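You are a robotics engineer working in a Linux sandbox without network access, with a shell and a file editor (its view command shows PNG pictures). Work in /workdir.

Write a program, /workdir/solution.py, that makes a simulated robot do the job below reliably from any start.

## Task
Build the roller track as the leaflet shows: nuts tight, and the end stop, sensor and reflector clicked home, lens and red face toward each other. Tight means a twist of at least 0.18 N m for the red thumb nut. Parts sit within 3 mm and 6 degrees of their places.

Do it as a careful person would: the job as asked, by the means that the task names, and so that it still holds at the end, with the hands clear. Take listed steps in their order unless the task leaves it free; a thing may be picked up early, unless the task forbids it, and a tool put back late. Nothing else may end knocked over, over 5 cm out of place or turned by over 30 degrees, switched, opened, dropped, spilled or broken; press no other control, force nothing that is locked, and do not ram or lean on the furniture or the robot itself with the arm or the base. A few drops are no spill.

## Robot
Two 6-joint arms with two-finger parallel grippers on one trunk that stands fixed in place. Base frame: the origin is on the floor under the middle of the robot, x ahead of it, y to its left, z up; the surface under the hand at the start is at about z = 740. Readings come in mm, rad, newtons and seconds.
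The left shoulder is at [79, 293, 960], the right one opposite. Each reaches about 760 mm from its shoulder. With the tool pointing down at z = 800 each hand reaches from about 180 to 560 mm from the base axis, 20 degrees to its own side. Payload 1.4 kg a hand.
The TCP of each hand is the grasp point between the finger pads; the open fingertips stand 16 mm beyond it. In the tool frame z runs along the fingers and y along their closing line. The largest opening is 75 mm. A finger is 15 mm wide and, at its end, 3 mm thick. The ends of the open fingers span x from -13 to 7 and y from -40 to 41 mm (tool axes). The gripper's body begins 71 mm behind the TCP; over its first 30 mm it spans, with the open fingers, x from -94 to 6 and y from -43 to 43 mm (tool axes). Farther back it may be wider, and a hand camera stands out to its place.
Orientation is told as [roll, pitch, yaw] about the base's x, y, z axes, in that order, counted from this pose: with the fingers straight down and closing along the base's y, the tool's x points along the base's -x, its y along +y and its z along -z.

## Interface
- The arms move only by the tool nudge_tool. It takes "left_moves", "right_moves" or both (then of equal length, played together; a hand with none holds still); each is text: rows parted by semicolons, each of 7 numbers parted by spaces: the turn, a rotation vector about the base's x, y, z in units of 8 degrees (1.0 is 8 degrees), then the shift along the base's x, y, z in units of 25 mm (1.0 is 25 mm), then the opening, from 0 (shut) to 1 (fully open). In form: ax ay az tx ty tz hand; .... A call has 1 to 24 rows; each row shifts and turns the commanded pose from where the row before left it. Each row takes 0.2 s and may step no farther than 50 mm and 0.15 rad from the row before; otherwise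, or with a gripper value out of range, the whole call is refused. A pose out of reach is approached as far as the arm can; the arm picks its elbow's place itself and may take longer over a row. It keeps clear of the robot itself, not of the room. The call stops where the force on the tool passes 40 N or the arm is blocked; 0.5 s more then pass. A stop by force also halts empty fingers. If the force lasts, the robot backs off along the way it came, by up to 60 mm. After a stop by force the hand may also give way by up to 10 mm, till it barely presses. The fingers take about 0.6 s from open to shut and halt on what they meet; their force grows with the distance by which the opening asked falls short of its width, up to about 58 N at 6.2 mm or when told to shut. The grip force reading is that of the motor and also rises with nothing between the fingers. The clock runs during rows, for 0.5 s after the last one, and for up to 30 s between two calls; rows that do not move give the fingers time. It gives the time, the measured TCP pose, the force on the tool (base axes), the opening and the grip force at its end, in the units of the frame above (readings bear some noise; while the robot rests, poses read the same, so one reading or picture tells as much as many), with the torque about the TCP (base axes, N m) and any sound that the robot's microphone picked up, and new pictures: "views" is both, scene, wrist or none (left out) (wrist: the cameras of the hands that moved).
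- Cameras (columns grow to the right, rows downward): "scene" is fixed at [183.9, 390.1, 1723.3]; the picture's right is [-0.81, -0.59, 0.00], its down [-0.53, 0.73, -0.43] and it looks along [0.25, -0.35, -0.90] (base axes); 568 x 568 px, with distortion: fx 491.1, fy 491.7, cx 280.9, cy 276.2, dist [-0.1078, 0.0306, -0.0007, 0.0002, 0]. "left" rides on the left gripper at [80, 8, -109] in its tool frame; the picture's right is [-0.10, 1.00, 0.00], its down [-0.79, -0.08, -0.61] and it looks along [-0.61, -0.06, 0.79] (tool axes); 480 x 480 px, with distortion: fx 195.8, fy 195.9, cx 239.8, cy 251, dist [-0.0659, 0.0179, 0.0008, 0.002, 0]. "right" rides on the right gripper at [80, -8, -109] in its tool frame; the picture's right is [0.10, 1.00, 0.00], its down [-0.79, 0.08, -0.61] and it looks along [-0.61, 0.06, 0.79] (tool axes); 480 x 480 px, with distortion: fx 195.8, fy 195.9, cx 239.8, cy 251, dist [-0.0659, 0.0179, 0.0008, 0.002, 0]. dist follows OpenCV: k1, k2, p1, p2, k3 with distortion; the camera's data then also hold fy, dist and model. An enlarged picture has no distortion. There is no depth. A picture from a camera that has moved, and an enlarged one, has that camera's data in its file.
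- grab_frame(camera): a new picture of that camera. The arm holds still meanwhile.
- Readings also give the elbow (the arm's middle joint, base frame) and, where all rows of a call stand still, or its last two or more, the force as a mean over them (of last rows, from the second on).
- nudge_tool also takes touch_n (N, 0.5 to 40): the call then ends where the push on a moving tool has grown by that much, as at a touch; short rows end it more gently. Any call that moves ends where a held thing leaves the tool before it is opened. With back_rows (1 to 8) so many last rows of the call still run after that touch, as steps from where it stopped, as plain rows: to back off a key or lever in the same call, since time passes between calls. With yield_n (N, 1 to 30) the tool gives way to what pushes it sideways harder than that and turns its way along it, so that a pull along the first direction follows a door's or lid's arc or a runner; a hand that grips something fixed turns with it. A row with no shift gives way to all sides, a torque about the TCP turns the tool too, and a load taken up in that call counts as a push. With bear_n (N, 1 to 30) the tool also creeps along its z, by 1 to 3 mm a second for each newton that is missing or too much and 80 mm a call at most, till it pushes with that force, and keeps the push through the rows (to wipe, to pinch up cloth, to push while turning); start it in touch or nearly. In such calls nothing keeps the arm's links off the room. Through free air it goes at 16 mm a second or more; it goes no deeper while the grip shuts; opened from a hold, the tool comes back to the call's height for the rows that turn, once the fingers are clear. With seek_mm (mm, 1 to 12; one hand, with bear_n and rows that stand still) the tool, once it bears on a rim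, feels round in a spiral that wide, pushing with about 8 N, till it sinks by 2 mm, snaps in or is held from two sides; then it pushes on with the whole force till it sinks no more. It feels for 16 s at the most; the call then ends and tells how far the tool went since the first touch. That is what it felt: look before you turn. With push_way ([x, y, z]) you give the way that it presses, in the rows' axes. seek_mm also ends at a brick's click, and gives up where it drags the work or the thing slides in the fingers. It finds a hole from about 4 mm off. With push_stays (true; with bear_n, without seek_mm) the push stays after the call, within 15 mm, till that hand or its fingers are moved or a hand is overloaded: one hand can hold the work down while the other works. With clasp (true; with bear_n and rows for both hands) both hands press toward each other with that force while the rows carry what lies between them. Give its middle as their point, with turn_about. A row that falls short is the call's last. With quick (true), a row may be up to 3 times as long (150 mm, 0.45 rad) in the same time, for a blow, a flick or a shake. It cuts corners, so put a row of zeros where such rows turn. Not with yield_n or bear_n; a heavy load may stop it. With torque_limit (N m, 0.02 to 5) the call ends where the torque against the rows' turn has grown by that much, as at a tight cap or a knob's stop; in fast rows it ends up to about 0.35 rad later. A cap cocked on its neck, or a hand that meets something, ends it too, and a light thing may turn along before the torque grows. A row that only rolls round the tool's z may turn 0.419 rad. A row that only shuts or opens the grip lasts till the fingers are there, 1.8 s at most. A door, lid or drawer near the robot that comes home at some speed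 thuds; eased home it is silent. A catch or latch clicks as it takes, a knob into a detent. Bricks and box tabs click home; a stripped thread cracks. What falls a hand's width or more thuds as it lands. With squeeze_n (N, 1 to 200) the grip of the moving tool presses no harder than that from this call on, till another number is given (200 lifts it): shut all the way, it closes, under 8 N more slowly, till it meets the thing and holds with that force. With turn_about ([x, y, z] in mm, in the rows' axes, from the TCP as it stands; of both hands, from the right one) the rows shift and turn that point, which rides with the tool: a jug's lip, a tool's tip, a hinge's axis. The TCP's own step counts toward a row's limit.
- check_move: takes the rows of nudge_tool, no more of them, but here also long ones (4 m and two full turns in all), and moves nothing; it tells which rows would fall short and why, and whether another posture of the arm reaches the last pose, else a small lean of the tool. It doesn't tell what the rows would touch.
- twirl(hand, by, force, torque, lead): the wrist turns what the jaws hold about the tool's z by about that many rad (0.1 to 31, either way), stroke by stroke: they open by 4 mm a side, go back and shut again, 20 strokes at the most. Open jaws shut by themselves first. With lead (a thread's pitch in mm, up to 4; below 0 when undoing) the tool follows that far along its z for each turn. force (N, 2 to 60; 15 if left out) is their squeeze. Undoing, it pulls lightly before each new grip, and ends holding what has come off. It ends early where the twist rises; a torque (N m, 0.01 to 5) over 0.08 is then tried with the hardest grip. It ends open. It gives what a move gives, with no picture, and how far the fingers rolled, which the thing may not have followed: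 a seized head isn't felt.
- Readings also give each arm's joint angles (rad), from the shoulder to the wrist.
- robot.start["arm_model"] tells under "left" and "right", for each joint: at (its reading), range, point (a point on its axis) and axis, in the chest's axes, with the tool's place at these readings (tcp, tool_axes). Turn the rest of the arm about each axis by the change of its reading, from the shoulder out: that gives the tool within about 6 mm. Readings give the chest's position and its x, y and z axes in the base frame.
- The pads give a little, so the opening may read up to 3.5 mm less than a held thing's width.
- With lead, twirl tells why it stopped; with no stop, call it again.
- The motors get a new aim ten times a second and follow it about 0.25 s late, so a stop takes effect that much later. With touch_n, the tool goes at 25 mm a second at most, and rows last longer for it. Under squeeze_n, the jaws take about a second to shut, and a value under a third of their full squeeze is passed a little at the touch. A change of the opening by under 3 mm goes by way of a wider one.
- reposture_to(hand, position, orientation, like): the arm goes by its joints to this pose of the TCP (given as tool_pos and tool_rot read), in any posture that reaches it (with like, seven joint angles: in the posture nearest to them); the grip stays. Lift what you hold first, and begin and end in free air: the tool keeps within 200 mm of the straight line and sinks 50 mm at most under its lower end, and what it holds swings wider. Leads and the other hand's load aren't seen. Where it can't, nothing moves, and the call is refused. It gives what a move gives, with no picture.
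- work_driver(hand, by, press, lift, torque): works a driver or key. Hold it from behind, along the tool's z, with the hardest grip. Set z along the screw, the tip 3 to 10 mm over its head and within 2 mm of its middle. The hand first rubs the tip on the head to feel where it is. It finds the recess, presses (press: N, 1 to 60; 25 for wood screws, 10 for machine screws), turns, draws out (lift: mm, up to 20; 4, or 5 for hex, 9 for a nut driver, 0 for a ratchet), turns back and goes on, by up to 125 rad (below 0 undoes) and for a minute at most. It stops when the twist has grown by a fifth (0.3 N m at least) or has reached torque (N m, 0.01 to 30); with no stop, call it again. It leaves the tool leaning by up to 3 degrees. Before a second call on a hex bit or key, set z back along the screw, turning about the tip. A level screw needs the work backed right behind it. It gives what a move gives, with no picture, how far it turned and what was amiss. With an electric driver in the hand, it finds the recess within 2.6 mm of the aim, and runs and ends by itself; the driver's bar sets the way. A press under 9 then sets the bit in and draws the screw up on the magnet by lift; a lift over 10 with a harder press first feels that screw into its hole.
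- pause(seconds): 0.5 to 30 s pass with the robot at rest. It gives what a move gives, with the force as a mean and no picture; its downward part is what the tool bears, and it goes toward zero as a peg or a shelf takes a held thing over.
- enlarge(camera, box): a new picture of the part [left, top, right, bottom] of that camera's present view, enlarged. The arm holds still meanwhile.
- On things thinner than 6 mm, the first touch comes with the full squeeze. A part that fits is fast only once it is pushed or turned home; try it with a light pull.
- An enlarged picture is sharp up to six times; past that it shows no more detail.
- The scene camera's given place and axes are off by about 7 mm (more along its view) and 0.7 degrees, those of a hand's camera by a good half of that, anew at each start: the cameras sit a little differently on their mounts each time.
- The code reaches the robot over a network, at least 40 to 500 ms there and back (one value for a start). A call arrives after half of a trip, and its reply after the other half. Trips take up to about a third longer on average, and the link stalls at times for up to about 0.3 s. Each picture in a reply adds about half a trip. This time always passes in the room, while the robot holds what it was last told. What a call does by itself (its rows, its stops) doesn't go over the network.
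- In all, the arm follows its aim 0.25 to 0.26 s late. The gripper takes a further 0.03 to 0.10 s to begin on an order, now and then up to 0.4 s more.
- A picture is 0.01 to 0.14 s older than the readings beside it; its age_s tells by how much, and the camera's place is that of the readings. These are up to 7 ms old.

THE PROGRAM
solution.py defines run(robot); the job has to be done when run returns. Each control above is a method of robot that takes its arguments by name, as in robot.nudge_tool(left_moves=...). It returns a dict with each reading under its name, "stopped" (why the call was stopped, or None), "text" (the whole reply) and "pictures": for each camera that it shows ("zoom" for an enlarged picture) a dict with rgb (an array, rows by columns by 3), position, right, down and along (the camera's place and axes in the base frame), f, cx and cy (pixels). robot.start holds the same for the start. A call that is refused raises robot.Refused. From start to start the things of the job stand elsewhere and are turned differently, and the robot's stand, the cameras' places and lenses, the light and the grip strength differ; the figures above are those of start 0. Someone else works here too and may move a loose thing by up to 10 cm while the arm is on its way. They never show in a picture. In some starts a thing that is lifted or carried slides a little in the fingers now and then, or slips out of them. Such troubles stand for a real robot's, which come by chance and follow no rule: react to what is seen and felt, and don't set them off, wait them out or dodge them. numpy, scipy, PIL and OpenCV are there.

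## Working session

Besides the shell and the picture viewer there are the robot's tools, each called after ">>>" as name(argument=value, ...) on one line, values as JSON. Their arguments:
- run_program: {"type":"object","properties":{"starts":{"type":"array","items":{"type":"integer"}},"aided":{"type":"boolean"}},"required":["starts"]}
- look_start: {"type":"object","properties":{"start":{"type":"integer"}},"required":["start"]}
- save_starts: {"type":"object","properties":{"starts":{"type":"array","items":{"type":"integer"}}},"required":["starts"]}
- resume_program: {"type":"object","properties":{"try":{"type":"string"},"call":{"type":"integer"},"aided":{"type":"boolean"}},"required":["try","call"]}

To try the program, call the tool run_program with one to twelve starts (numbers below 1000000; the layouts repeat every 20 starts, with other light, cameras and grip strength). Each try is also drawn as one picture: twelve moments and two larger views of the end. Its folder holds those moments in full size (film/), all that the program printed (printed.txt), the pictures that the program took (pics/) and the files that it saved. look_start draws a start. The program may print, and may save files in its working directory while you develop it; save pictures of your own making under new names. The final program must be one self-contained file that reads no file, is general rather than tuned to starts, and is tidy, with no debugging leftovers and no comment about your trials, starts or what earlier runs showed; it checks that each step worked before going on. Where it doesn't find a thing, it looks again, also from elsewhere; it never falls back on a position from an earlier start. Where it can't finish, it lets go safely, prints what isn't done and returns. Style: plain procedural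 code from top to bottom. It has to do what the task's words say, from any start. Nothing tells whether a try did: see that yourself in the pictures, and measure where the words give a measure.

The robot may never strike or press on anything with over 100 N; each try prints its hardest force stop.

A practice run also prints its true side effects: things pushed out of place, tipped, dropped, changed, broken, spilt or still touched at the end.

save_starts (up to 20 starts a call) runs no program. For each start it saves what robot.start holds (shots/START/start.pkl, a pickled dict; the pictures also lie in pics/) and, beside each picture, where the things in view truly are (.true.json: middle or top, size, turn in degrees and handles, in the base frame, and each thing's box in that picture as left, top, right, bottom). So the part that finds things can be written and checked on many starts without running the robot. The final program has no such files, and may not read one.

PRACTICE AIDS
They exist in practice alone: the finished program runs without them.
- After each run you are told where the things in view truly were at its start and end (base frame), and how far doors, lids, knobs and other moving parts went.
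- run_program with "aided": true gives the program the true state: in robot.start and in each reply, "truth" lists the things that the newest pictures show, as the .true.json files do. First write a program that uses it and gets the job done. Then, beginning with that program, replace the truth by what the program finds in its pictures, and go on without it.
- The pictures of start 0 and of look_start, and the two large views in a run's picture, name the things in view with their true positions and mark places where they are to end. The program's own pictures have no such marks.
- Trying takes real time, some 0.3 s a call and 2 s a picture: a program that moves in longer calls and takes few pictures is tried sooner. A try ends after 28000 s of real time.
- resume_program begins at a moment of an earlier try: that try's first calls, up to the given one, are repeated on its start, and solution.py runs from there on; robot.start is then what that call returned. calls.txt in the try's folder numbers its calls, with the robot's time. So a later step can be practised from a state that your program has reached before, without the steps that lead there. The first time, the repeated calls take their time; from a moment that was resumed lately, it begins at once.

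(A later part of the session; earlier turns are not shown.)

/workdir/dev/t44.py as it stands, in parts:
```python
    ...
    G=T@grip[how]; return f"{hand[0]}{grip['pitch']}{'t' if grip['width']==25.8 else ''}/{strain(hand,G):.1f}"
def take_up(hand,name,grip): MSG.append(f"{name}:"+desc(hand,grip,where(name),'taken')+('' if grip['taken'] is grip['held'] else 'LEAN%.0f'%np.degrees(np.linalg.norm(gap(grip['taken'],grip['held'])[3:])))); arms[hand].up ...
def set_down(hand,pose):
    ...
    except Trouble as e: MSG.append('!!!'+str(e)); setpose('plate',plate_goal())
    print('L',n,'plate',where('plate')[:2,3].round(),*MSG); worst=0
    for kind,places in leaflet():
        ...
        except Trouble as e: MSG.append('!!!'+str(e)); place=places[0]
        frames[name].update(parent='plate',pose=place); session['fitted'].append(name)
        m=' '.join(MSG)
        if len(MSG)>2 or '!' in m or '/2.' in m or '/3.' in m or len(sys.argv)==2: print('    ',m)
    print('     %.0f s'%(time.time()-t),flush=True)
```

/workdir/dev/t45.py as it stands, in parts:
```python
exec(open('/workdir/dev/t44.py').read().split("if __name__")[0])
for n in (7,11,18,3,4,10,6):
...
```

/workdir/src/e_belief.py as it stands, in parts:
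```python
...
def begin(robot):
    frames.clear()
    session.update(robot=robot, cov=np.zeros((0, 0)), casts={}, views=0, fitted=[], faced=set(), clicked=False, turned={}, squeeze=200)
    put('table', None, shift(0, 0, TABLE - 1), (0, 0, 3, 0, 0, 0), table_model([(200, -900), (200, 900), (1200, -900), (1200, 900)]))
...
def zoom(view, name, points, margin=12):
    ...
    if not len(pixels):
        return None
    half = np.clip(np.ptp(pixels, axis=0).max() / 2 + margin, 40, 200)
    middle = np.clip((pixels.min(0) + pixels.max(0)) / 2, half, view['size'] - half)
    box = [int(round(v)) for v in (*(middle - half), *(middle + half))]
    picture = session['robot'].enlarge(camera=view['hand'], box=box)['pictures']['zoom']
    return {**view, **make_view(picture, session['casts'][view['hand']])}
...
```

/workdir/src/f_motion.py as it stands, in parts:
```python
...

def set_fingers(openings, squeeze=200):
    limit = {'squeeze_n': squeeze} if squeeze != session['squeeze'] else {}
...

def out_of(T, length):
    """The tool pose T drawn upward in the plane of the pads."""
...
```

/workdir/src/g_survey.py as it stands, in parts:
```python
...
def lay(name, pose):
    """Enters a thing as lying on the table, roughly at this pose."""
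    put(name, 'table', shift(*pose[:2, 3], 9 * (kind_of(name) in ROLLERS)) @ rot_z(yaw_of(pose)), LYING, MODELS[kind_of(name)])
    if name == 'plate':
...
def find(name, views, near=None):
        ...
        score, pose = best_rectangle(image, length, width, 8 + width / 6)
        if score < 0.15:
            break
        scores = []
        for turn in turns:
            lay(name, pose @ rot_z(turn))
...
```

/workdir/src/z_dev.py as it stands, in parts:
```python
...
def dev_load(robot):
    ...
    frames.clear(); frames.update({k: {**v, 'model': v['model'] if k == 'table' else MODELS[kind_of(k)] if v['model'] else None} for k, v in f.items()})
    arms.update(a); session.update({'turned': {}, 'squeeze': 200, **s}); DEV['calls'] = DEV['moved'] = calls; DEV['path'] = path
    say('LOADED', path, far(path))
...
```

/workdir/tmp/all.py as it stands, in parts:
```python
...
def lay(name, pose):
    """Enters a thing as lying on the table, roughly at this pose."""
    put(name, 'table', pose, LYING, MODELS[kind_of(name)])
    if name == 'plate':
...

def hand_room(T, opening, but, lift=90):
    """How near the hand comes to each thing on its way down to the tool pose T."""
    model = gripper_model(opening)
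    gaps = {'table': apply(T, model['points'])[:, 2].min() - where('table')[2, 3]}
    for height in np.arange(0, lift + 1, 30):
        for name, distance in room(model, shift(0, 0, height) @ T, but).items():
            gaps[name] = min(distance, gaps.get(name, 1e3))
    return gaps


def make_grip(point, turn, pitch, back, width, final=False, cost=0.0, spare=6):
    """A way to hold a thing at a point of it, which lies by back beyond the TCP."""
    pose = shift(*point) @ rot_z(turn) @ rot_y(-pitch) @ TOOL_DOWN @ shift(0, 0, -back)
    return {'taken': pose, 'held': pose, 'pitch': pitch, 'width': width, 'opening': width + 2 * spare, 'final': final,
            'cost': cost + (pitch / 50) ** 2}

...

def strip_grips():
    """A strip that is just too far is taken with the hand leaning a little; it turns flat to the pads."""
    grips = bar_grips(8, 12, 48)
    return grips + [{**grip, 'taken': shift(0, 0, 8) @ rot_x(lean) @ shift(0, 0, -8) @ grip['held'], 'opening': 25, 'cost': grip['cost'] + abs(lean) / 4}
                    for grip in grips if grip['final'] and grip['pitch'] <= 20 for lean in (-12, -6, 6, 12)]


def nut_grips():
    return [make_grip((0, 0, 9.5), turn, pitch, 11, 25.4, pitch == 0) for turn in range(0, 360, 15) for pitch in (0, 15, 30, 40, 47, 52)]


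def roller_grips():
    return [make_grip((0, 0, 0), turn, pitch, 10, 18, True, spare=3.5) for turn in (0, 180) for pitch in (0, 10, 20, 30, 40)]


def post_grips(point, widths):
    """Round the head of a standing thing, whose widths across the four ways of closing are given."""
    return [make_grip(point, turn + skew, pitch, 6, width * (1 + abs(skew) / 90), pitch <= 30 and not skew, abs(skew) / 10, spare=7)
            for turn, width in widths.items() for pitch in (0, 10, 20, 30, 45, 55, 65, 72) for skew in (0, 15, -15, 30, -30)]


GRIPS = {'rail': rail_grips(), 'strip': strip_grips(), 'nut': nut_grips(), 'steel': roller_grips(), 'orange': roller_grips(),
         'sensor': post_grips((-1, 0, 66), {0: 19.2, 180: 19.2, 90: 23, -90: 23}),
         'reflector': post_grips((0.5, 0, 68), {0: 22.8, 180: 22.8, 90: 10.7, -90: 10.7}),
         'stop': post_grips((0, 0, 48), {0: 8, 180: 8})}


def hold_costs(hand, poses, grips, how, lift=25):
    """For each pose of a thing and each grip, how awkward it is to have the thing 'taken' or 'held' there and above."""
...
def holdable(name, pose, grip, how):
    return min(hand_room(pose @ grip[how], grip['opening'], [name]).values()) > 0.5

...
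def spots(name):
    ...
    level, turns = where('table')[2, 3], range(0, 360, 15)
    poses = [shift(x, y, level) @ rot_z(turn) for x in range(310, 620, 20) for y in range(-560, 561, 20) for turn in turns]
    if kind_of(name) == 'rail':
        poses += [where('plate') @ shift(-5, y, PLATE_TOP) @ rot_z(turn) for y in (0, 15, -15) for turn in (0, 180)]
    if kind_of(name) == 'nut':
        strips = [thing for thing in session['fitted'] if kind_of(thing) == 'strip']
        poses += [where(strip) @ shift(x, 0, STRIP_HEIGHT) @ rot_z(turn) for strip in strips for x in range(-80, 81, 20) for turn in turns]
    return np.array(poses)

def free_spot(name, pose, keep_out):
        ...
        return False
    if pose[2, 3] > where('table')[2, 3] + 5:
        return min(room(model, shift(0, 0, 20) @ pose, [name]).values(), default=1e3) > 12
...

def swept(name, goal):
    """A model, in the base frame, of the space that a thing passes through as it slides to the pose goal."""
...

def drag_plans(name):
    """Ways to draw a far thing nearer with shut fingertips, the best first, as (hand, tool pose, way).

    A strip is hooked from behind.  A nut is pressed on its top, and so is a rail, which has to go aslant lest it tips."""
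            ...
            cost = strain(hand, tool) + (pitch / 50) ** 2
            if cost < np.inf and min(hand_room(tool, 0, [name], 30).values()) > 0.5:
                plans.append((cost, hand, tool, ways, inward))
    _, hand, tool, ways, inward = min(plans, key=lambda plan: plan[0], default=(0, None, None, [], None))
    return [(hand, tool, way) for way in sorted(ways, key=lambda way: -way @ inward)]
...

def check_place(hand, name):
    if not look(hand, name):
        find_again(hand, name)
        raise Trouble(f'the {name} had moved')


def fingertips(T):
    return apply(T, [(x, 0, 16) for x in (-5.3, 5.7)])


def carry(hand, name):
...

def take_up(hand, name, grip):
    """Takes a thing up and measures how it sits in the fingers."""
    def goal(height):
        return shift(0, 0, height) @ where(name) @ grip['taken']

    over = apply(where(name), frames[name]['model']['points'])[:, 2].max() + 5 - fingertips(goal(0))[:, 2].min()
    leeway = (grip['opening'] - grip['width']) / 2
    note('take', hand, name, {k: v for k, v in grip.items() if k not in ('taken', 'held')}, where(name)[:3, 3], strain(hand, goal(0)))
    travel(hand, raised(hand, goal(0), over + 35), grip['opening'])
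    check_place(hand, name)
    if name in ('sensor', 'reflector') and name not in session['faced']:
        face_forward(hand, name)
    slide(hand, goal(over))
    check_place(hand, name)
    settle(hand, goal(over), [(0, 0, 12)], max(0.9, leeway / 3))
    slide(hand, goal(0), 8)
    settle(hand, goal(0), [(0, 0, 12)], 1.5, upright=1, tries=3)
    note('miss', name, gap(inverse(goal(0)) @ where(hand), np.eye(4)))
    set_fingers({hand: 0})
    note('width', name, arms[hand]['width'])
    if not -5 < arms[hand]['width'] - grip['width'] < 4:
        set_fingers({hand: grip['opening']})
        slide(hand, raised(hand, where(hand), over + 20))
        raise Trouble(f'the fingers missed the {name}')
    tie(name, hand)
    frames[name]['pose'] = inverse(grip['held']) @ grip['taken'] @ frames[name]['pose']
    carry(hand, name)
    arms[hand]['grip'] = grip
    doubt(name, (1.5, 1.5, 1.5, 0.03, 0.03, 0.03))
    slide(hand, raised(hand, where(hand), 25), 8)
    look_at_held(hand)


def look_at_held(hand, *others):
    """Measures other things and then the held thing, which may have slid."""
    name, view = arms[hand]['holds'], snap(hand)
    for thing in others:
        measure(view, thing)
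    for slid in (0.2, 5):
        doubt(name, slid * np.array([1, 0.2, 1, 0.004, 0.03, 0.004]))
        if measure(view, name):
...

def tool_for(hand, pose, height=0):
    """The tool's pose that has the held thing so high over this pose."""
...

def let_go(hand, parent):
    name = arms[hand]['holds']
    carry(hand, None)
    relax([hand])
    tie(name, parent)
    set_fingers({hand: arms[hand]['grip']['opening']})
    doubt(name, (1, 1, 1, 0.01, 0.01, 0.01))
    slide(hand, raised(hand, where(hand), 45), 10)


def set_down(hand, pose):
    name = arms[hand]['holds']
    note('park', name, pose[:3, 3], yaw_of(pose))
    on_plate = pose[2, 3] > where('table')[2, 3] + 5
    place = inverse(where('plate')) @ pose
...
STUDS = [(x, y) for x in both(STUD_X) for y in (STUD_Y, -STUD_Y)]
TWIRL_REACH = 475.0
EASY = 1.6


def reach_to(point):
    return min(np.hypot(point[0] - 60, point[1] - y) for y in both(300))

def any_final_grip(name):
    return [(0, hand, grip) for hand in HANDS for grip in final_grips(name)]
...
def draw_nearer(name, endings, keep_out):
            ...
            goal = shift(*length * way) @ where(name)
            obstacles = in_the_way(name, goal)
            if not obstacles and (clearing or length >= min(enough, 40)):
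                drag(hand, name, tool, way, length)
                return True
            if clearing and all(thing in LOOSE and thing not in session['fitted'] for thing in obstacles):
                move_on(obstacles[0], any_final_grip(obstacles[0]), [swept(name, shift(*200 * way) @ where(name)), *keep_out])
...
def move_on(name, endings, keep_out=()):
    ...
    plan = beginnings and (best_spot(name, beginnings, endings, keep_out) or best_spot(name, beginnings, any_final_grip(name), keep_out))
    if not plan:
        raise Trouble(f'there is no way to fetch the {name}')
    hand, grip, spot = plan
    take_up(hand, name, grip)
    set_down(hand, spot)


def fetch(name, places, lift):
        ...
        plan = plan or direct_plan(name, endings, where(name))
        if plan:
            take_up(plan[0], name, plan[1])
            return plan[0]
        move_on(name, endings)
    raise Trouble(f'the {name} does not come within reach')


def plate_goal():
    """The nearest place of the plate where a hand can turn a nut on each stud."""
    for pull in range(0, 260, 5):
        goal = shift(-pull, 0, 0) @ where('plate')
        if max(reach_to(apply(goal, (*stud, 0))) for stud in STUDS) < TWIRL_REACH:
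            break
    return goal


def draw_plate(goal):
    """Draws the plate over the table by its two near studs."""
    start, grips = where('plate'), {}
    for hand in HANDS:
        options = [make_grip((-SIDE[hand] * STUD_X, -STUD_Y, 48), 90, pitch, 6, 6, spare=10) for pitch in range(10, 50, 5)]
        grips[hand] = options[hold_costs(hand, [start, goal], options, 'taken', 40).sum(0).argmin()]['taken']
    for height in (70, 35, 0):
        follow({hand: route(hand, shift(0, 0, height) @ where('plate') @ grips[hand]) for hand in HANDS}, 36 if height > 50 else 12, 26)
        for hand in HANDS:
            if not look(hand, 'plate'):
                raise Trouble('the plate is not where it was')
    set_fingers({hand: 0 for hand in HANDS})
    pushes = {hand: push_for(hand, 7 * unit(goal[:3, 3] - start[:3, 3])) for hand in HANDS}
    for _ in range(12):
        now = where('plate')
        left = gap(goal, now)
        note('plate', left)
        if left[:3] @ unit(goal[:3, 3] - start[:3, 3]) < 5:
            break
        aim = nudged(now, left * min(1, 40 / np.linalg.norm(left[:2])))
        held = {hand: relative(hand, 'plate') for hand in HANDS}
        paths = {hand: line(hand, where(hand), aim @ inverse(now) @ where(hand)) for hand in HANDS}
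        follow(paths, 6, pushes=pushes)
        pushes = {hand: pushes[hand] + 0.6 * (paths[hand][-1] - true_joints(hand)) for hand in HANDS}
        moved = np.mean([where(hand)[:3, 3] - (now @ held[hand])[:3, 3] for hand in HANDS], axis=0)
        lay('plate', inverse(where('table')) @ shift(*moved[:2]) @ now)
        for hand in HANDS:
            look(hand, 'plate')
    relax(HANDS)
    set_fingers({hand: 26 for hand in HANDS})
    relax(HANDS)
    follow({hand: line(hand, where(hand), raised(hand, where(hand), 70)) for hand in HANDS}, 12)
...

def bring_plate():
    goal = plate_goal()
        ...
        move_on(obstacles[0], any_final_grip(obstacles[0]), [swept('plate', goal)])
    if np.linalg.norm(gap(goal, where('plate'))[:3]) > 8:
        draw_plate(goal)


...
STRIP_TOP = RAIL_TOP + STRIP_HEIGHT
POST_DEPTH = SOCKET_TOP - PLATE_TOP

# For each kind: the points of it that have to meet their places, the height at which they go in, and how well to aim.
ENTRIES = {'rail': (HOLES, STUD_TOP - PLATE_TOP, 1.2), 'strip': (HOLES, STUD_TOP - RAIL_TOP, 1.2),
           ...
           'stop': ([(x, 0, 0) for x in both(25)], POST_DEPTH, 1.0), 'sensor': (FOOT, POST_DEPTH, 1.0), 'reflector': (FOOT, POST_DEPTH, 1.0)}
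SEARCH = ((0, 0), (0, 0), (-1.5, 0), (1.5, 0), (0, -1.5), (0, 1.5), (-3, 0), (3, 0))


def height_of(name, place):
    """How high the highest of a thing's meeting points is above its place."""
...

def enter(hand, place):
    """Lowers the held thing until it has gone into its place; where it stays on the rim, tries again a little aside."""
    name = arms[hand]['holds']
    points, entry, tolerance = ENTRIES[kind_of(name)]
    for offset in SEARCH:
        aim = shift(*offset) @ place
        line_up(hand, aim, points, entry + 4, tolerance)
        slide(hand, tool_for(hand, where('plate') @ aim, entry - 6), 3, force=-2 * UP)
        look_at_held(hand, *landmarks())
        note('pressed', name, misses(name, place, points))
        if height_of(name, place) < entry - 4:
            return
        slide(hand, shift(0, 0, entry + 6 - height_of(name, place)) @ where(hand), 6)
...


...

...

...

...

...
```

```bash
cd /workdir && python - <<'EOF'
exec(open('/workdir/dev/ed.py').read())
between('f_motion', "def set_fingers(", "def out_of", '''def set_fingers(openings, **options):
    play({hand: rows_for(hand, [arms[hand]['aim']] * 2, opening) for hand, opening in openings.items()}, **options)


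''')
sub('e_belief', "turned={}, squeeze=200)", "turned={})")
sub('z_dev', "{'turned': {}, 'squeeze': 200, **s}", "{'turned': {}, **s}")
sub('g_survey', "put(name, 'table', shift(*pose[:2, 3], 9 * (kind_of(name) in ROLLERS)) @ rot_z(yaw_of(pose)), LYING,", "put(name, 'table', pose, LYING,")
sub('g_survey', """        if score < 0.15:
            break
        scores = []
""", """        if score < 0.15:
            break
        pose, scores = shift(0, 0, height * (kind_of(name) in ROLLERS)) @ pose, []
""")
# ---- plan
between('h_plan', "def hand_room(", "def make_grip", '''def hand_room(T, opening, but, lift=90):
    """How near the hand comes to each thing on its way down to the tool pose T."""
    model = gripper_model(opening)
    gaps = {'table': apply(T, model['points'])[:, 2].min() - where('table')[2, 3]}
    for height in np.arange(0, lift + 1, 30):
        for name, distance in room(model, out_of(T, height), but).items():
            gaps[name] = min(distance, gaps.get(name, 1e3))
    return gaps


''')
between('h_plan', "def nut_grips(", "GRIPS = {", '''def nut_grips():
    return [make_grip((0, 0, 9.5), turn, pitch, 11, 25.4, pitch <= 30) for turn in range(0, 360, 15) for pitch in (0, 15, 30, 40, 47, 52)]


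def roller_grips():
    """A roller is round, so the hand may lean aside by more when it sets it down than when it takes it."""
    grips = [make_grip((0, 0, 0), turn, pitch, 7, 18, True, spare=3.5) for turn in (0, 180) for pitch in (0, 10, 20, 30)]
    return [{**grip, 'taken': rot_x(before) @ grip['held'], 'held': rot_x(after) @ grip['held'], 'loose': 22.5,
             'cost': grip['cost'] + (before / 25) ** 2 + (after / 30) ** 2}
            for grip in grips for before in (0, 15, -15) for after in range(-30, 31, 10)]


def post_grips(point, widths, skews=(0,)):
    """Round the head of a standing thing, whose widths across the ways of closing are given; it turns flat to the pads."""
    grips = [make_grip(point, turn, pitch, 6, width, pitch <= 30, spare=7) for turn, width in widths.items()
             for pitch in (0, 10, 20, 30, 45, 55, 65, 72)]
    return [{**grip, 'taken': rot_z(skew) @ grip['held'], 'opening': grip['opening'] + abs(skew) / 4, 'cost': grip['cost'] + abs(skew) / 10}
            for grip in grips for skew in skews]


''')
sub('h_plan', "90: 23, -90: 23}),", "90: 23, -90: 23}, (0, 15, -15, 30, -30)),")
sub('h_plan', "'opening': width + 2 * spare, 'final': final,\n            'cost'", "'opening': width + 2 * spare,\n            'loose': width + 2 * spare, 'final': final, 'cost'")
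sub('h_plan', "pose @ grip[how], grip['opening'], [name])", "pose @ grip[how], grip['opening' if how == 'taken' else 'loose'], [name])")
sub('h_plan', """    poses = [shift(x, y, level) @ rot_z(turn) for x in range(310, 620, 20) for y in range(-560, 561, 20) for turn in turns]
""", """    level += 9 * (kind_of(name) in ROLLERS)
    poses = [shift(x, y, level) @ rot_z(turn) for x in range(310, 620, 20) for y in range(-560, 561, 20) for turn in turns]
""")
sub('h_plan', """    if kind_of(name) == 'nut':
        strips = [thing for thing in session['fitted'] if kind_of(thing) == 'strip']
""", """    strips = [thing for thing in session['fitted'] if kind_of(thing) == 'strip']
    if kind_of(name) == 'nut' and len(strips) == 2:
""")
sub('h_plan', "    if pose[2, 3] > where('table')[2, 3] + 5:", "    if pose[2, 3] > where('table')[2, 3] + 10:")
sub('h_plan', "    return None\n\n\n\ndef swept", "    return None\n\n\ndef swept")
# ---- handle
between('i_handle', "def check_place(", "def fingertips", '''def check_place(hand, name):
    """Makes sure that a thing, or at least the stand that it is in, is where it was."""
    stand, view = frames[name]['parent'], snap(hand)
    stands = stand != 'table' and measure(view, stand)
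    if not measure(view, name, slacks=() if stands and stand != 'plate' else (4, 10)) and not stands:
        find_again(hand, name if stand == 'table' else stand)
        raise Trouble(f'the {name} had moved')


''')
between('i_handle', "def take_up(", "def tool_for", '''def take_up(hand, name, grip):
    """Takes a thing up and measures how it sits in the fingers."""
    def goal(height):
        return out_of(where(name) @ grip['taken'], height)

    over = apply(where(name), frames[name]['model']['points'])[:, 2].max() + 5 - fingertips(goal(0))[:, 2].min()
    leeway = (grip['opening'] - grip['width']) / 2
    note('take', hand, name, {k: v for k, v in grip.items() if k not in ('taken', 'held')}, where(name)[:3, 3], strain(hand, goal(0)))
    travel(hand, raised(hand, goal(over), 35), grip['opening'])
    check_place(hand, name)
    if name in ('sensor', 'reflector') and name not in session['faced']:
        face_forward(hand, name)
    slide(hand, goal(over))
    check_place(hand, name)
    settle(hand, goal(over), [(0, 0, 12)], max(0.9, leeway / 3))
    slide(hand, goal(0), 8)
    settle(hand, goal(0), [(0, 0, 12)], 1.5, upright=1, tries=3)
    note('miss', name, gap(inverse(goal(0)) @ where(hand), np.eye(4)))
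    set_fingers({hand: 0}, squeeze_n=200)
    note('width', name, arms[hand]['width'])
    if not -5 < arms[hand]['width'] - grip['width'] < 4:
        set_fingers({hand: grip['opening']})
        slide(hand, raised(hand, goal(over), 20))
        if not look(hand, name):
            find_again(hand, name)
        raise Trouble(f'the fingers missed the {name}')
    in_stand = frames[name]['parent'] != 'table'
    tie(name, hand)
    frames[name]['pose'] = inverse(grip['held']) @ grip['taken'] @ frames[name]['pose']
    confine(name, inverse(grip['held']), (1, 0, 1, 0, 1, 0))
    doubt(name, (0.4, 0.3, 0.4, 0.012, 0.015, 0.008))
    carry(hand, name)
    arms[hand]['grip'] = grip
    if in_stand:
        slide(hand, shift(0, 0, 14) @ where(hand), 5)
    slide(hand, raised(hand, where(hand), 25), 8)
    look_at_held(hand)


def has_slipped_out(hand):
    return arms[hand]['width'] < arms[hand]['grip']['width'] - 5


def look_at_held(hand, *others):
    """Measures other things and then the held thing, which may have slid."""
    name, view = arms[hand]['holds'], snap(hand)
    if has_slipped_out(hand):
        raise Trouble(f'the {name} has slipped out')
    for thing in others:
        measure(view, thing)
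    doubt(name, 0.15 * SLIDING)
    measure(view, name)
    note('held', name, relative(name, hand))


''')
between('i_handle', "def let_go(", "def set_down", '''def let_go(hand, parent):
    name = arms[hand]['holds']
    carry(hand, None)
    relax([hand])
    tie(name, parent)
    set_fingers({hand: arms[hand]['grip']['loose']})
    doubt(name, (1, 1, 1, 0.01, 0.01, 0.01))
    clear = out_of(where(hand), 20)
    follow({hand: line(hand, where(hand), clear) + line(hand, clear, raised(hand, clear, 25))}, 10)


''')
sub('i_handle', "on_plate = pose[2, 3] > where('table')[2, 3] + 5", "on_plate = pose[2, 3] > where('table')[2, 3] + 10")
# ---- bring
sub('j_bring', "TWIRL_REACH = 475.0\n", "STUD_REACH, PLATE_FARTHEST = 510.0, 445.0\n")
between('j_bring', "def plate_goal(", "def bring_plate", '''def plate_goal():
    """The first place on the plate's way toward the robot where the hands reach all of it."""
    for pull in range(0, 260, 5):
        goal = shift(-pull, 0, 0) @ where('plate')
        if goal[0, 3] < PLATE_FARTHEST and max(reach_to(apply(goal, (*stud, 0))) for stud in STUDS) < STUD_REACH:
            break
    return goal


def stud_grip(hand, poses):
    """The tool's pose in the plate's frame that best holds a near stud with the plate at these poses."""
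    options = [make_grip((-SIDE[hand] * STUD_X, -STUD_Y, 48), 90, pitch, 6, 6) for pitch in range(0, 50, 5)]
    return options[np.minimum(hold_costs(hand, poses, options, 'taken'), 9).sum(0).argmin()]['taken']


def draw_plate(goal):
    """Draws the plate over the table by its two near studs."""
    start = where('plate')
    way = unit((goal - start)[:3, 3] * (1, 1, 0))
    grips = {hand: stud_grip(hand, [start]) for hand in HANDS}
    for height in (70, 35, 0):
        follow({hand: route(hand, shift(0, 0, height) @ where('plate') @ grips[hand]) for hand in HANDS}, 36 if height > 50 else 12, 26)
        if not all([look(hand, 'plate') for hand in HANDS]):
            find_again('right', 'plate')
            raise Trouble('the plate had moved')
    set_fingers({hand: 0 for hand in HANDS}, squeeze_n=200)
    forces = {hand: 8.0 for hand in HANDS}
    for _ in range(12):
        now = where('plate')
        left = gap(goal, now) * (1, 1, 0, 0, 0, 1)
        note('plate', left, forces)
        if left[:3] @ way < 8:
            break
        aim = nudged(now, left * min(1, 40 / np.linalg.norm(left[:2])))
        held = {hand: relative(hand, 'plate') for hand in HANDS}
        goals = {hand: aim @ stud_grip(hand, [now, aim, shift(*70 * way) @ aim]) for hand in HANDS}
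        follow({hand: line(hand, where(hand), goals[hand]) for hand in HANDS}, 6,
               pushes={hand: push_for(hand, forces[hand] * way) for hand in HANDS})
        forces = {hand: np.clip(forces[hand] + 0.12 * (goals[hand] - where(hand))[:3, 3] @ way, 3, 22) for hand in HANDS}
        moved = np.mean([apply(where(hand), (0, 0, 6)) - apply(now @ held[hand], (0, 0, 6)) for hand in HANDS], axis=0)
        lay('plate', shift(*moved[:2]) @ frames['plate']['pose'])
        for hand in HANDS:
            look(hand, 'plate')
    relax(HANDS)
    set_fingers({hand: 26 for hand in HANDS})
    relax(HANDS)
    follow({hand: line(hand, where(hand), raised(hand, where(hand), 70)) for hand in HANDS}, 12)
    lay('plate', frames['plate']['pose'])
    doubt('plate', (0, 0, 0.4, 0, 0.004, 0))
    for hand in HANDS:
        look(hand, 'plate')


''')
sub('j_bring', """    if np.linalg.norm(gap(goal, where('plate'))[:3]) > 8:
        draw_plate(goal)
""", """    if np.linalg.norm(gap(goal, where('plate'))[:2]) > 12:
        draw_plate(goal)
    if np.linalg.norm(gap(plate_goal(), where('plate'))[:2]) > 15:
        raise Trouble('the plate is still too far away')
""")
# ---- steps
between('k_steps', "SEARCH = (", "def height_of", '''SEARCH = ((0, 0), (0, 0), (-1.3, 0), (1.3, 0), (0, -1.3), (0, 1.3), (-2.6, 0), (2.6, 0), (-4, 0), (4, 0))

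NUT_GRIP = make_grip((0, 0, 9.5), 0, 15, 10, 25.4)['held']
NUT_SQUEEZE, NUT_OPENING = 40, 42
FREE_RUN, LONGEST_RUN = 5.3 * 360, 10 * 360
TIGHT = 0.36    # N m as read: the asked twist and the most that the joints' friction adds


''')
between('k_steps', "def enter(", "def push_home", '''def enter(hand, place):
    """Lowers the held thing until it has gone into its place; where it stays on the rim, tries again a little aside."""
    name = arms[hand]['holds']
    points, entry, tolerance = ENTRIES[kind_of(name)]
    across = unit(relative(hand, 'plate')[:3, 1] * (1, 1, 0))
    for ahead, aside in SEARCH:
        aim = shift(*ahead * np.cross(UP, across) + aside * across) @ place
        line_up(hand, aim, points, entry + 4, tolerance)
        slide(hand, tool_for(hand, where('plate') @ aim, entry - 6), 3, force=-2 * UP)
        look_at_held(hand, *landmarks())
        note('pressed', name, misses(name, place, points), (ahead, aside))
        if height_of(name, place) < entry - 3.5:
            return
        slide(hand, shift(0, 0, entry + 6 - height_of(name, place)) @ where(hand), 6)
    raise Trouble(f'the {name} does not go in')


''')
between('k_steps', "def screw_on(", "def leaflet", '''def turning_range(hand, name):
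    """The longest run of headings, clockwise, through which a hand can turn a nut."""
    inward = toward_shoulder(hand, where(name))
    headings = np.degrees(np.arctan2(-inward[1], -inward[0])) + np.arange(125, -126, -2.5)
    easy = strain(hand, shift(*where(name)[:3, 3]) @ np.array([rot_z(heading) for heading in headings]) @ NUT_GRIP) < 2.9
    runs = np.split(headings, np.nonzero(np.diff(easy))[0] + 1)[int(not easy[0])::2]
    return max(runs, key=len, default=headings[:0])


def tighten(name, place):
    """Turns a nut down stroke by stroke until the twist stays high; the grip slips before the thread could strip."""
    def seat(heading):
        return shift(*(where('plate') @ place)[:3, 3] + max(0, height_of(name, place)) * UP) @ rot_z(heading) @ NUT_GRIP

    def turn(start, end, pushes=None):
        headings = np.linspace(start, end, int(abs(end - start) / 8) + 2)[1:]
        follow({hand: [joints_for(hand, seat(heading)) for heading in headings]}, pushes=pushes, rate=0.36)

    hand = max(HANDS, key=lambda hand: (len(turning_range(hand, name)), -reach_of(hand, where(name)[:3, 3])))
    headings = turning_range(hand, name)
    if len(headings) < 20:
        raise Trouble(f'the {name} is out of reach')
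    first, last, firm = headings[0], headings[-1], 0
    note('tighten', name, hand, first, last)
    travel(hand, raised(hand, seat(first), 22), NUT_OPENING)
    while firm < 2:
        doubt(name, (0, 0, 0.5, 0, 0, 0))
        if look(hand, *landmarks(), name) is False or session['turned'][name] > LONGEST_RUN:
            raise Trouble(f'the {name} does not run down the stud')
        if np.linalg.norm(gap(seat(first), where(hand))[:3]) > 8:
            slide(hand, seat(first), 8)
        settle(hand, seat(first), [(0, 0, 10)], 2.2, upright=1, tries=2)
        set_fingers({hand: 0}, squeeze_n=NUT_SQUEEZE)
        if abs(arms[hand]['width'] - 24.5) > 2.5:
            raise Trouble(f'the fingers missed the {name}')
        heading = first
        while heading > last + 5 and firm < 2:
            step = min(heading - last, 12 if firm else max(35, FREE_RUN - session['turned'][name]))
            turn(heading, heading - step, {hand: push_for(hand, -UP * (session['turned'][name] < 360))})
            heading -= step
            session['turned'][name] += step
            firm = firm + 1 if arms[hand]['twist'] > TIGHT else 0
            note('turned', name, session['turned'][name], arms[hand]['twist'], height_of(name, place), arms[hand]['width'], gap(where(hand), seat(heading)))
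        if firm:
            relax([hand])
        set_fingers({hand: NUT_OPENING})
        if firm < 2:
            turn(heading, first)
    slide(hand, raised(hand, where(hand), 40), 10)
    doubt(name, (0, 0, 1, 0, 0, 0))
    look(hand, *landmarks(), name)
    note('TIGHT', name, misses(name, place, FOOT))
    if height_of(name, place) > 2.5:
        raise Trouble(f'the {name} sticks before it is down')
    put(name, 'plate', place, SEATED)


def confirm(hand, name, place, rise):
    """Looks, if need be from elsewhere, whether a thing sits in its place or by rise above it."""
    for height in (0, 30):
        if height:
            slide(hand, raised(hand, where(hand), height))
        seen = look(hand, *landmarks(), name)
        note('FITTED', name, seen, misses(name, place, ENTRIES[kind_of(name)][0]))
        if seen and np.abs(misses(name, place, ENTRIES[kind_of(name)][0]) - rise * UP).max() < 3:
            return
    if seen is False:
        find_again(hand, name)
    if seen is not None:
        raise Trouble(f'the {name} has not stayed in its place')


def fit_part(name, places):
    """Fetches a part and fits it in one of its places, which are all as good as each other."""
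    kind = kind_of(name)
    entry = ENTRIES[kind][1]
    hand = fetch(name, places, entry + 10)
    place = min(places, key=lambda place: strain(hand, tool_for(hand, where('plate') @ place)))
    travel(hand, raised(hand, tool_for(hand, where('plate') @ place, entry), 22))
    doubt('plate', (0.2, 0.2, 0, 0, 0, 0.001))
    look_at_held(hand, *landmarks())
    checkpoint(name + ' held')
    enter(hand, place)
    if kind != 'nut':
        (click_home if kind in ('stop', 'sensor', 'reflector') else push_home)(hand, place)
    let_go(hand, 'plate')
    rise = 6 * (kind == 'nut')
    confirm(hand, name, place, rise)
    put(name, 'plate', shift(0, 0, rise) @ place, SEATED)


''')
sub('k_steps', "POST_DEPTH = SOCKET_TOP - PLATE_TOP\n", "POST_DEPTH = SOCKET_TOP - PLATE_TOP\nSEATED = (0.5, 0.5, 0.3, 0.004, 0.004, 0.004)\n")
between('k_steps', "def recover(", None, '''def recover():
    """Brings the hands into free air after a trouble, and finds what has slipped out of them."""
    for hand in HANDS:
        name = arms[hand]['holds']
        lost = name and has_slipped_out(hand)
        if where(hand)[2, 3] < TABLE + TRAVEL_HEIGHT:
            relax([hand])
            if not name and arms[hand]['opening'] < arms[hand]['width'] - 3:
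                set_fingers({hand: arms[hand]['width'] + 12})
            slide(hand, raised(hand, where(hand), 30), 8)
        if lost:
            carry(hand, None)
            lay(name, shift(*where(name)[:2, 3]) @ rot_z(yaw_of(where(name))))
            find_again(hand, name)
        elif name:
            doubt(name, 2 * SLIDING)


def persist(step, *arguments):
    """Does a step, and does it again after a trouble."""
    for attempt in range(6):
        try:
            if attempt:
                recover()
            return step(*arguments)
        except Trouble as trouble:
            note('TROUBLE', trouble)
            if attempt == 5:
                raise


def build():
    for kind, places in leaflet()[len(session['fitted']):]:
        name = next_part(kind, places[0])
        persist(fit_part, name, places)
        if kind == 'nut':
            session['turned'][name] = 0
            checkpoint(name + ' on')
            persist(tighten, name, places[0])
        session['fitted'].append(name)
        checkpoint(name + ' fitted')


''')
between('j_bring', "def reach_to(", "def any_final_grip", '''def reach_of(hand, point):
    return np.hypot(point[0] - 60, point[1] - 300 * SIDE[hand])


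def reach_to(point):
    return min(reach_of(hand, point) for hand in HANDS)


''')
sub('k_steps', "places(x, y, STRIP_TOP, range(0, 360, 15))", "places(x, y, STRIP_TOP, range(0, 360, 15))")
EOF
./mk.sh s4; grep -n "exec\|src" dev/rp.py | head; (python dev/t23.py 0 1 2 3 4 5 6 7 8 9 > tmp/t23a.txt 2>&1 &) ; python dev/t23.py 10 11 12 13 14 15 16 17 18 19 > tmp/t23b.txt 2>&1; sleep 5; cut -c1-110 tmp/t23a.txt tmp/t23b.txt
```

```text
undefined: []
unused: ['on_table', 'run', 'sigmas_of', 'wrap']
2:exec(open('/workdir/dev/vl.py').read())
0 res 0.8 max 3.6 nut 2 tz 739.5 holder -90 sensor z -0.0 table [ 258. -683.  286.  517.] 10s [3.43 0.98 0.85 
1 res 0.9 max 1.5 strip 1 tz 740.3 holder -106 sensor z -0.2 table [ 259. -536.  280.  664.] 10s [2.6  1.23 0.
2 res 0.8 max 1.8 strip 1 tz 736.5 holder -82 sensor z 0.1 table [ 279.  528.  296. -672.] 10s [3.71 0.87 0.75
3 res 0.6 max 1.6 nut 4 tz 739.3 holder -89 sensor z -0.2 table [ 332. -525.  332.  672.] 9s [2.77 0.81 0.68 0
4 res 0.9 max 1.8 nut 2 tz 740.8 holder -92 sensor z 0.2 table [ 270. -631.  284.  569.] 9s [2.55 1.08 0.71 0.
5 res 1.1 max 3.7 strip 1 tz 739.1 holder -90 sensor z -0.0 table [ 255.  626.  290. -573.] 8s [3.11 1.   0.64
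6 res 0.7 max 1.6 steel 1 tz 739.5 holder -93 sensor z 1.4 table [ 276. -681.  287.  518.] 9s [2.44 0.89 0.7  
7 res 1.7 max 3.6 rail 2 tz 738.8 holder -104 sensor z -0.1 table [ 309. -735.  322.  465.] 8s [4.35 0.86 0.72
8 res 0.8 max 2.4 nut 4 tz 738.7 holder -92 sensor z 0.3 table [ 265. -630.  293.  569.] 10s [2.59 1.01 0.77 0
9 res 0.8 max 1.5 steel 1 tz 737.7 holder -66 sensor z 0.1 table [ 322. -575.  322.  622.] 8s [3.65 1.25 0.73 
10 res 0.5 max 1.3 nut 3 tz 738.2 holder -72 sensor z 0.4 table [ 281. -582.  292.  617.] 9s [2.66 0.76 0.73 0
11 res 1.1 max 2.7 rail 2 tz 735.7 holder -89 sensor z 0.8 table [ 335. -580.  335.  615.] 10s [3.32 1.24 0.71
12 res 0.7 max 1.6 steel 4 tz 739.0 holder -92 sensor z 0.1 table [ 273.  570.  280. -628.] 10s [2.6  0.91 0.7
13 res 1.0 max 2.2 nut 4 tz 740.2 holder -89 sensor z 0.4 table [ 271. -580.  281.  619.] 9s [2.58 0.86 0.75 0
14 res 0.9 max 2.5 nut 4 tz 740.0 holder -95 sensor z 0.7 table [ 279. -533.  301.  667.] 10s [2.76 0.66 0.77 
15 res 1.0 max 3.3 orange 2 tz 735.8 holder -89 sensor z 0.0 table [ 279.  524.  294. -675.] 9s [2.41 1.01 0.7
16 res 0.6 max 1.2 rail 2 tz 737.9 holder -88 sensor z 0.1 table [ 272.  676.  304. -522.] 10s [2.78 1.01 0.72
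17 res 1.2 max 3.2 steel 2 tz 737.5 holder -71 sensor z -0.2 table [ 270. -683.  290.  518.] 9s [3.04 0.99 0.7
18 res 0.8 max 2.6 rail 2 tz 739.3 holder -97 sensor z 0.1 table [ 274. -582.  282.  615.] 8s [2.96 0.82 0.71 
19 res 0.7 max 2.1 strip 2 tz 736.8 holder -97 sensor z 5.8 table [ 272. -630.  272.  568.] 8s [3.15 1.16 0.7 
```

```bash
cd /workdir && python - <<'EOF'
exec(open('/workdir/dev/ed.py').read())
sub('/workdir/dev/t44.py', "('' if grip['taken'] is grip['held'] else 'LEAN%.0f'%np.degrees(np.linalg.norm(gap(grip['taken'],grip['held'])[3:])))", "('' if np.allclose(grip['taken'],grip['held']) else 'LEAN%.0f'%np.degrees(np.linalg.norm(gap(grip['taken'],grip['held'])[3:])))")
sub('/workdir/dev/t44.py', "        frames[name].update(parent='plate',pose=place); session['fitted'].append(name)\n", "        frames[name].update(parent='plate',pose=place); session['fitted'].append(name)\n        if kind=='nut' and max(len(turning_range(h,name)) for h in HANDS)<80: MSG.append('!range%d'%(2.5*max(len(turning_range(h,name)) for h in HANDS)))\n")
sub('/workdir/dev/t44.py', "print('L',n,'plate',where('plate')[:2,3].round(),*MSG)", "print('L',n,'plate',where('plate')[:2,3].round(),*[m for m in MSG if '!' in m or 'drag' in m],len(MSG))")
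sub('/workdir/dev/t44.py', "if len(MSG)>2 or '!' in m or '/2.' in m or '/3.' in m or len(sys.argv)==2: print('    ',m)", "if len(MSG)>5 or '!' in m or re.search(r'/(2.[3-9]|3\\.)',m) or len(sys.argv)==2: print('    ',m)")
EOF
(python dev/t44.py 0 1 2 3 4 5 6 7 8 9 > tmp/t44a.txt 2>&1 &) ; python dev/t44.py 10 11 12 13 14 15 16 17 18 19 > tmp/t44b.txt 2>&1; sleep 20; cat tmp/t44a.txt tmp/t44b.txt | cut -c1-210
```

```text
L 0 plate [424. -91.] 0
     32 s
L 1 plate [441.  58.] 4
     strip 2:drag80@44/0.1; nut 1:r30/0.1 park(610,-140,0)r30/0.0; strip 2:drag60@23/0.0; strip 2:r10/1.1 -> r10/0.3
     38 s
L 2 plate [442. -71.] 2
     strip 2:drag40@56/0.4; nut 3:r30/0.1 park(510,-280,0)r30/0.1; nut 4:r40/0.0 park(490,-540,0)r40/0.0; strip 2:drag80@44/0.2; strip 2:drag60@26/0.1; strip 2:r20/0.7 -> r20/0.1
     40 s
L 3 plate [438.  75.] 2
     nut 1:r0/0.0 park(370,-280,0)r0/0.0; strip 1:drag40@20/0.0; nut 4:r15/0.0 park(510,-480,0)r15/0.0; strip 1:drag20@20/0.0; strip 1:r30/0.4 -> r30/0.3
     54 s
L 4 plate [442. -35.] 2
     38 s
L 5 plate [445.  32.] 0
     29 s
L 6 plate [434. -85.] 2
     34 s
L 7 plate [ 419. -142.] 4
     strip 2:drag60@35/0.1; !!!there is no way to fetch the strip 2
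     45 s
L 8 plate [441. -36.] 4
     strip 2:drag60@35/0.1; strip 1:r20/0.4LEAN6 park(610,-440,0)r20/0.0; strip 2:drag20@23/0.0; strip 2:r20/1.1LEAN6 -> r20/0.1
     37 s
L 9 plate [444.  22.] 4
     43 s
L 10 plate [443.  13.] 0
     41 s
L 11 plate [442.  17.] 2
     45 s
L 12 plate [443. -28.] 4
     strip 2:drag40@35/0.0; nut 2:r30/0.0 park(590,-200,0)r30/0.0; strip 2:drag60@26/0.0; strip 2:r0/0.1LEAN6 -> r0/0.0
     39 s
L 13 plate [441.  16.] 2
     37 s
L 14 plate [442.  60.] 2
     nut 1:r15/0.0 park(370,-200,0)r15/0.0; nut 4:r0/0.0 park(510,-460,0)r0/0.0; strip 1:drag40@20/0.0; strip 1:r20/0.7 -> r20/0.9
     37 s
L 15 plate [444. -74.] 4
     37 s
L 16 plate [430.  83.] 0
     nut 1:r0/0.0 park(490,-440,0)r0/0.0; nut 2:r0/0.0 park(330,-200,0)r0/0.0; strip 1:drag40@20/0.0; strip 1:r30/0.5 -> r30/0.3
     !!!there is no way to fetch the strip 2
     35 s
L 17 plate [432. -88.] 4
     46 s
L 18 plate [443.  13.] 0
     37 s
L 19 plate [442. -31.] 2
     31 s
```

```bash
cd /workdir && cat > dev/t51.py <<'EOF'
exec(open('/workdir/dev/t44.py').read().split("if __name__")[0])
for n in map(int,sys.argv[1:]):
    load(n); bring_plate()
    for kind,places in leaflet():
        MSG.clear(); name=next_part(kind,places[0])
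        try:
            hand=fetch(name,places,ENTRIES[kind][1]+10); grip=arms[hand]['grip']; arms[hand]['holds']=None
        except Trouble as e:
            print(n,name,where(name)[:3,3].round(),round(yaw_of(where(name))),MSG)
            print({k:(where(k)[:2,3].round().tolist(),round(yaw_of(where(k)))) for k in things() if frames[k]['parent']=='table'})
            E=holds(name, [where('plate') @ place for place in places], final_grips(name), 'held', 34, 30)
            print('endings',[(round(c,1),h[0],g['pitch']) for c,h,g in E][::4])
            for c,h,g in E[:60]:
                k=hold_costs(h,[where(name)],[g],'taken')[0,0]
                if k<np.inf: print(h,g['pitch'],round(k,1),{a:round(b,1) for a,b in hand_room(where(name)@g['taken'],g['opening'],[name]).items() if b<3})
            print('beg',[(round(c,1),h[0],g['pitch']) for c,h,g in holds(name, [where(name)], GRIPS[kind_of(name)], 'taken', 20, 2)])
            P=drag_plans(name); print('drag',[(h,w.round(2),in_the_way(name,shift(*20*w)@where(name))) for h,t,w in P]); break
        frames[name].update(parent='plate',pose=places[0]); session['fitted'].append(name)
EOF
python dev/t51.py 7 16 | cut -c1-420
```

```text
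7 strip 2 [ 612. -486.  739.] 88 ['strip 2:drag60@35/0.1;']
{'plate': ([419.0, -142.0], -91), 'holder': ([524.0, -476.0], -104), 'cradle': ([493.0, 187.0], 90), 'strip 2': ([612.0, -486.0], 88), 'sensor': ([370.0, -380.0], -30), 'nut 1': ([439.0, -399.0], 0), 'nut 2': ([350.0, -420.0], -150), 'nut 3': ([737.0, -430.0], 0), 'nut 4': ([762.0, -484.0], 0)}
endings [(np.float64(0.0), 'r', 0), (np.float64(0.2), 'r', 20), (np.float64(0.5), 'l', 20), (np.float64(0.6), 'r', 40), (np.float64(0.6), 'l', 10), (np.float64(0.8), 'r', 0), (np.float64(0.8), 'r', 10), (np.float64(0.9), 'r', 20), (np.float64(1.2), 'l', 20), (np.float64(1.4), 'l', 10), (np.float64(1.5), 'r', 0), (np.float64(1.6), 'r', 10), (np.float64(1.7), 'r', 20), (np.float64(2.0), 'l', 20), (np.float64(2.1), 'l',
right 10 2.4 {'table': np.float64(0.1)}
right 20 2.0 {'table': np.float64(-0.7)}
beg []
drag [('right', array([-1.  ,  0.04,  0.  ]), ['holder'])]
16 strip 2 [ 724. -332.  738.] 78 []
{'plate': ([430.0, 83.0], -88), 'holder': ([440.0, -229.0], -88), 'cradle': ([424.0, 416.0], 89), 'strip 2': ([724.0, -332.0], 78), 'sensor': ([652.0, -319.0], 36), 'nut 1': ([490.0, -440.0], -30), 'nut 2': ([330.0, -200.0], -15), 'nut 3': ([511.0, -397.0], 0), 'nut 4': ([365.0, -287.0], 0)}
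endings [(np.float64(0.0), 'l', 0), (np.float64(0.2), 'l', 20), (np.float64(0.3), 'r', 20), (np.float64(0.3), 'l', 30), (np.float64(0.5), 'l', 40), (np.float64(0.8), 'l', 0), (np.float64(0.8), 'l', 10), (np.float64(0.9), 'l', 20), (np.float64(1.0), 'r', 10), (np.float64(1.0), 'r', 20), (np.float64(1.4), 'r', 0), (np.float64(1.5), 'l', 0), (np.float64(1.6), 'l', 10), (np.float64(1.7), 'l', 20), (np.float64(1.8), 'r', 
beg []
drag []
```

```bash
cd /workdir && python - <<'EOF'
exec(open('/workdir/dev/ed.py').read())
between('h_plan', "def strip_grips(", "def nut_grips", '''def strip_grips():
    """A strip that is just too far is taken with the hand leaning a little; it turns flat to the pads."""
    grips = bar_grips(8, 12, 48)
    bases = [grip for grip in grips if grip['final'] and grip['pitch'] <= 20]
    bases += [make_grip((x, 0, 8), turn, pitch, 12, 16, cost=2) for x in (0, 90, -90) for turn in (0, 180) for pitch in (0, 15)]
    for grip, lean in product(bases, (-13, -7, 7, 13)):
        held = shift(0, 0, abs(lean) / 9) @ grip['held']
        grips.append({**grip, 'held': held, 'taken': shift(0, 0, 8) @ rot_x(lean) @ shift(0, 0, -8) @ held, 'opening': 25,
                      'cost': grip['cost'] + abs(lean) / 4})
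    return grips


''')
sub('h_plan', '''def drag_plans(name):
    """Ways to draw a far thing nearer with shut fingertips, the best first, as (hand, tool pose, way).
''', '''def movable(names):
    return all(name in LOOSE and name not in session['fitted'] for name in names)


def hindering(tool, name):
    """What shut fingertips at a thing would meet besides it."""
    return [thing for thing, distance in hand_room(tool, 0, [name], 30).items() if distance < (0.5 if thing == 'table' else 4)]


def drag_plans(name):
    """Ways to draw a far thing nearer with shut fingertips, the best first, as (hand, tool pose, way).
''')
sub('h_plan', '''            if cost < np.inf and min(hand_room(tool, 0, [name], 30).values()) > 0.5:
                plans.append((cost, hand, tool, ways, inward))
''', '''            obstacles = hindering(tool, name) if cost < np.inf else ['reach']
            if movable(obstacles):
                cost += 3 * len(obstacles) + 0.7 * len(hindering(shift(*40 * inward) @ tool, name))
                plans.append((cost, hand, tool, ways, inward))
''')
sub('j_bring', '''            obstacles = in_the_way(name, goal)
''', '''            obstacles = in_the_way(name, goal) + sum((hindering(shift(*k * way) @ tool, name) for k in (0, length / 2, length + 5)), [])
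''')
sub('j_bring', "if clearing and all(thing in LOOSE and thing not in session['fitted'] for thing in obstacles):", "if clearing and movable(obstacles):")
sub('j_bring', '''    if not plan:
        raise Trouble(f'there is no way to fetch the {name}')
    hand, grip, spot = plan
    take_up(hand, name, grip)
    set_down(hand, spot)
''', '''    if plan:
        hand, grip, spot = plan
        take_up(hand, name, grip)
        set_down(hand, spot)
        return
    near = {thing: distance for thing, distance in room(frames[name]['model'], where(name), [name]).items() if movable([thing])}
    if not near or len(keep_out) > 2 or min(near.values()) > 45:
        raise Trouble(f'there is no way to fetch the {name}')
    neighbour = min(near, key=near.get)
    move_on(neighbour, any_final_grip(neighbour), [swept(name, where(name), 30), *keep_out])
''')
between('h_plan', "def swept(", "def movable", '''def swept(name, goal, margin=0):
    """A model, in the base frame, of the space that a thing passes through as it slides to the pose goal."""
    model, points = new_model(), frames[name]['model']['points']
    model['points'] = np.vstack([apply(T, points) for T in (where(name), goal)])
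    outline = model['points'][ConvexHull(model['points'][:, :2]).vertices, :2]
    outline += margin * unit(outline - outline.mean(0))
    add_hull(model, [(x, y, TABLE + z) for x, y in outline for z in (-20, 100)], GREY)
    return model


''')
EOF
(python dev/t44.py 0 1 2 3 4 5 6 7 8 9 > tmp/t44a.txt 2>&1 &) ; python dev/t44.py 10 11 12 13 14 15 16 17 18 19 > tmp/t44b.txt 2>&1; sleep 25; cat tmp/t44a.txt tmp/t44b.txt | grep -v '^ *[0-9]* s$' | grep -v '^L.*\] [024]$' | cut -c1-250
```

```text
     strip 2:drag80@44/0.1; nut 1:r30/0.1 park(610,-140,0)r30/0.0; strip 2:drag60@23/0.0; strip 2:r10/1.1 -> r10/0.3
     strip 2:drag40@53/0.6; nut 3:r30/0.1 park(510,-280,0)r30/0.1; nut 4:r40/0.0 park(490,-540,0)r40/0.0; strip 2:drag80@44/0.2; strip 2:drag60@26/0.1; strip 2:r20/0.7 -> r20/0.1
     nut 1:r0/0.0 park(370,-280,0)r0/0.0; strip 1:drag40@20/0.0; nut 4:r15/0.0 park(510,-480,0)r15/0.0; strip 1:drag20@20/0.0; strip 1:r30/0.4 -> r30/0.3
     strip 2:drag20@29/0.8; !!!there is no way to fetch the strip 2
     nut 4:drag40@59/0.5; nut 4:drag40@47/0.1; nut 4:r47/0.1 park(570,-340,0)r47/0.0; nut 4:r15/0.0 -> r15/0.1
     strip 2:drag60@35/0.1; strip 1:r10/0.4LEAN7 park(570,-420,0)r10/0.0; strip 2:drag20@23/0.0; strip 2:r20/0.8LEAN7 -> r20/0.1
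     strip 2:drag40@35/0.0; nut 2:r30/0.0 park(590,-200,0)r30/0.0; strip 2:drag60@26/0.0; strip 2:r0/0.1LEAN7 -> r0/0.0
     nut 1:r15/0.0 park(370,-200,0)r15/0.0; nut 4:r0/0.0 park(510,-460,0)r0/0.0; strip 1:drag40@20/0.0; strip 1:r20/0.7 -> r20/0.9
     nut 1:r0/0.0 park(490,-440,0)r0/0.0; nut 2:r0/0.0 park(330,-200,0)r0/0.0; strip 1:drag40@20/0.0; strip 1:r30/0.5 -> r30/0.3
     sensor:r45/0.2 park(550,-480,0)r45/0.0; strip 2:drag80@44/0.1; strip 2:drag60@23/0.0; strip 2:r10/0.8 -> r10/0.2
```

```bash
cd /workdir && ./mk.sh s4
python dev/t51.py 7 | cut -c1-420
```

```text
undefined: []
unused: ['on_table', 'run', 'sigmas_of', 'wrap']
7 strip 2 [ 652. -488.  739.] 88 ['strip 2:drag20@29/0.8;']
{'plate': ([419.0, -142.0], -91), 'holder': ([524.0, -476.0], -104), 'cradle': ([493.0, 187.0], 90), 'strip 2': ([652.0, -488.0], 88), 'sensor': ([370.0, -380.0], -30), 'nut 1': ([439.0, -399.0], 0), 'nut 2': ([350.0, -420.0], -150), 'nut 3': ([737.0, -430.0], 0), 'nut 4': ([762.0, -484.0], 0)}
endings [(np.float64(0.0), 'r', 0), (np.float64(0.2), 'r', 20), (np.float64(0.5), 'l', 20), (np.float64(0.6), 'r', 40), (np.float64(0.6), 'l', 10), (np.float64(0.9), 'r', 0), (np.float64(1.0), 'r', 10), (np.float64(1.1), 'r', 20), (np.float64(1.4), 'l', 20), (np.float64(1.5), 'l', 10), (np.float64(1.6), 'r', 0), (np.float64(1.7), 'r', 10), (np.float64(1.8), 'r', 20), (np.float64(2.1), 'l', 20), (np.float64(2.3), 'l',
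beg []
drag [('right', array([-1.  ,  0.04,  0.  ]), [])]
```

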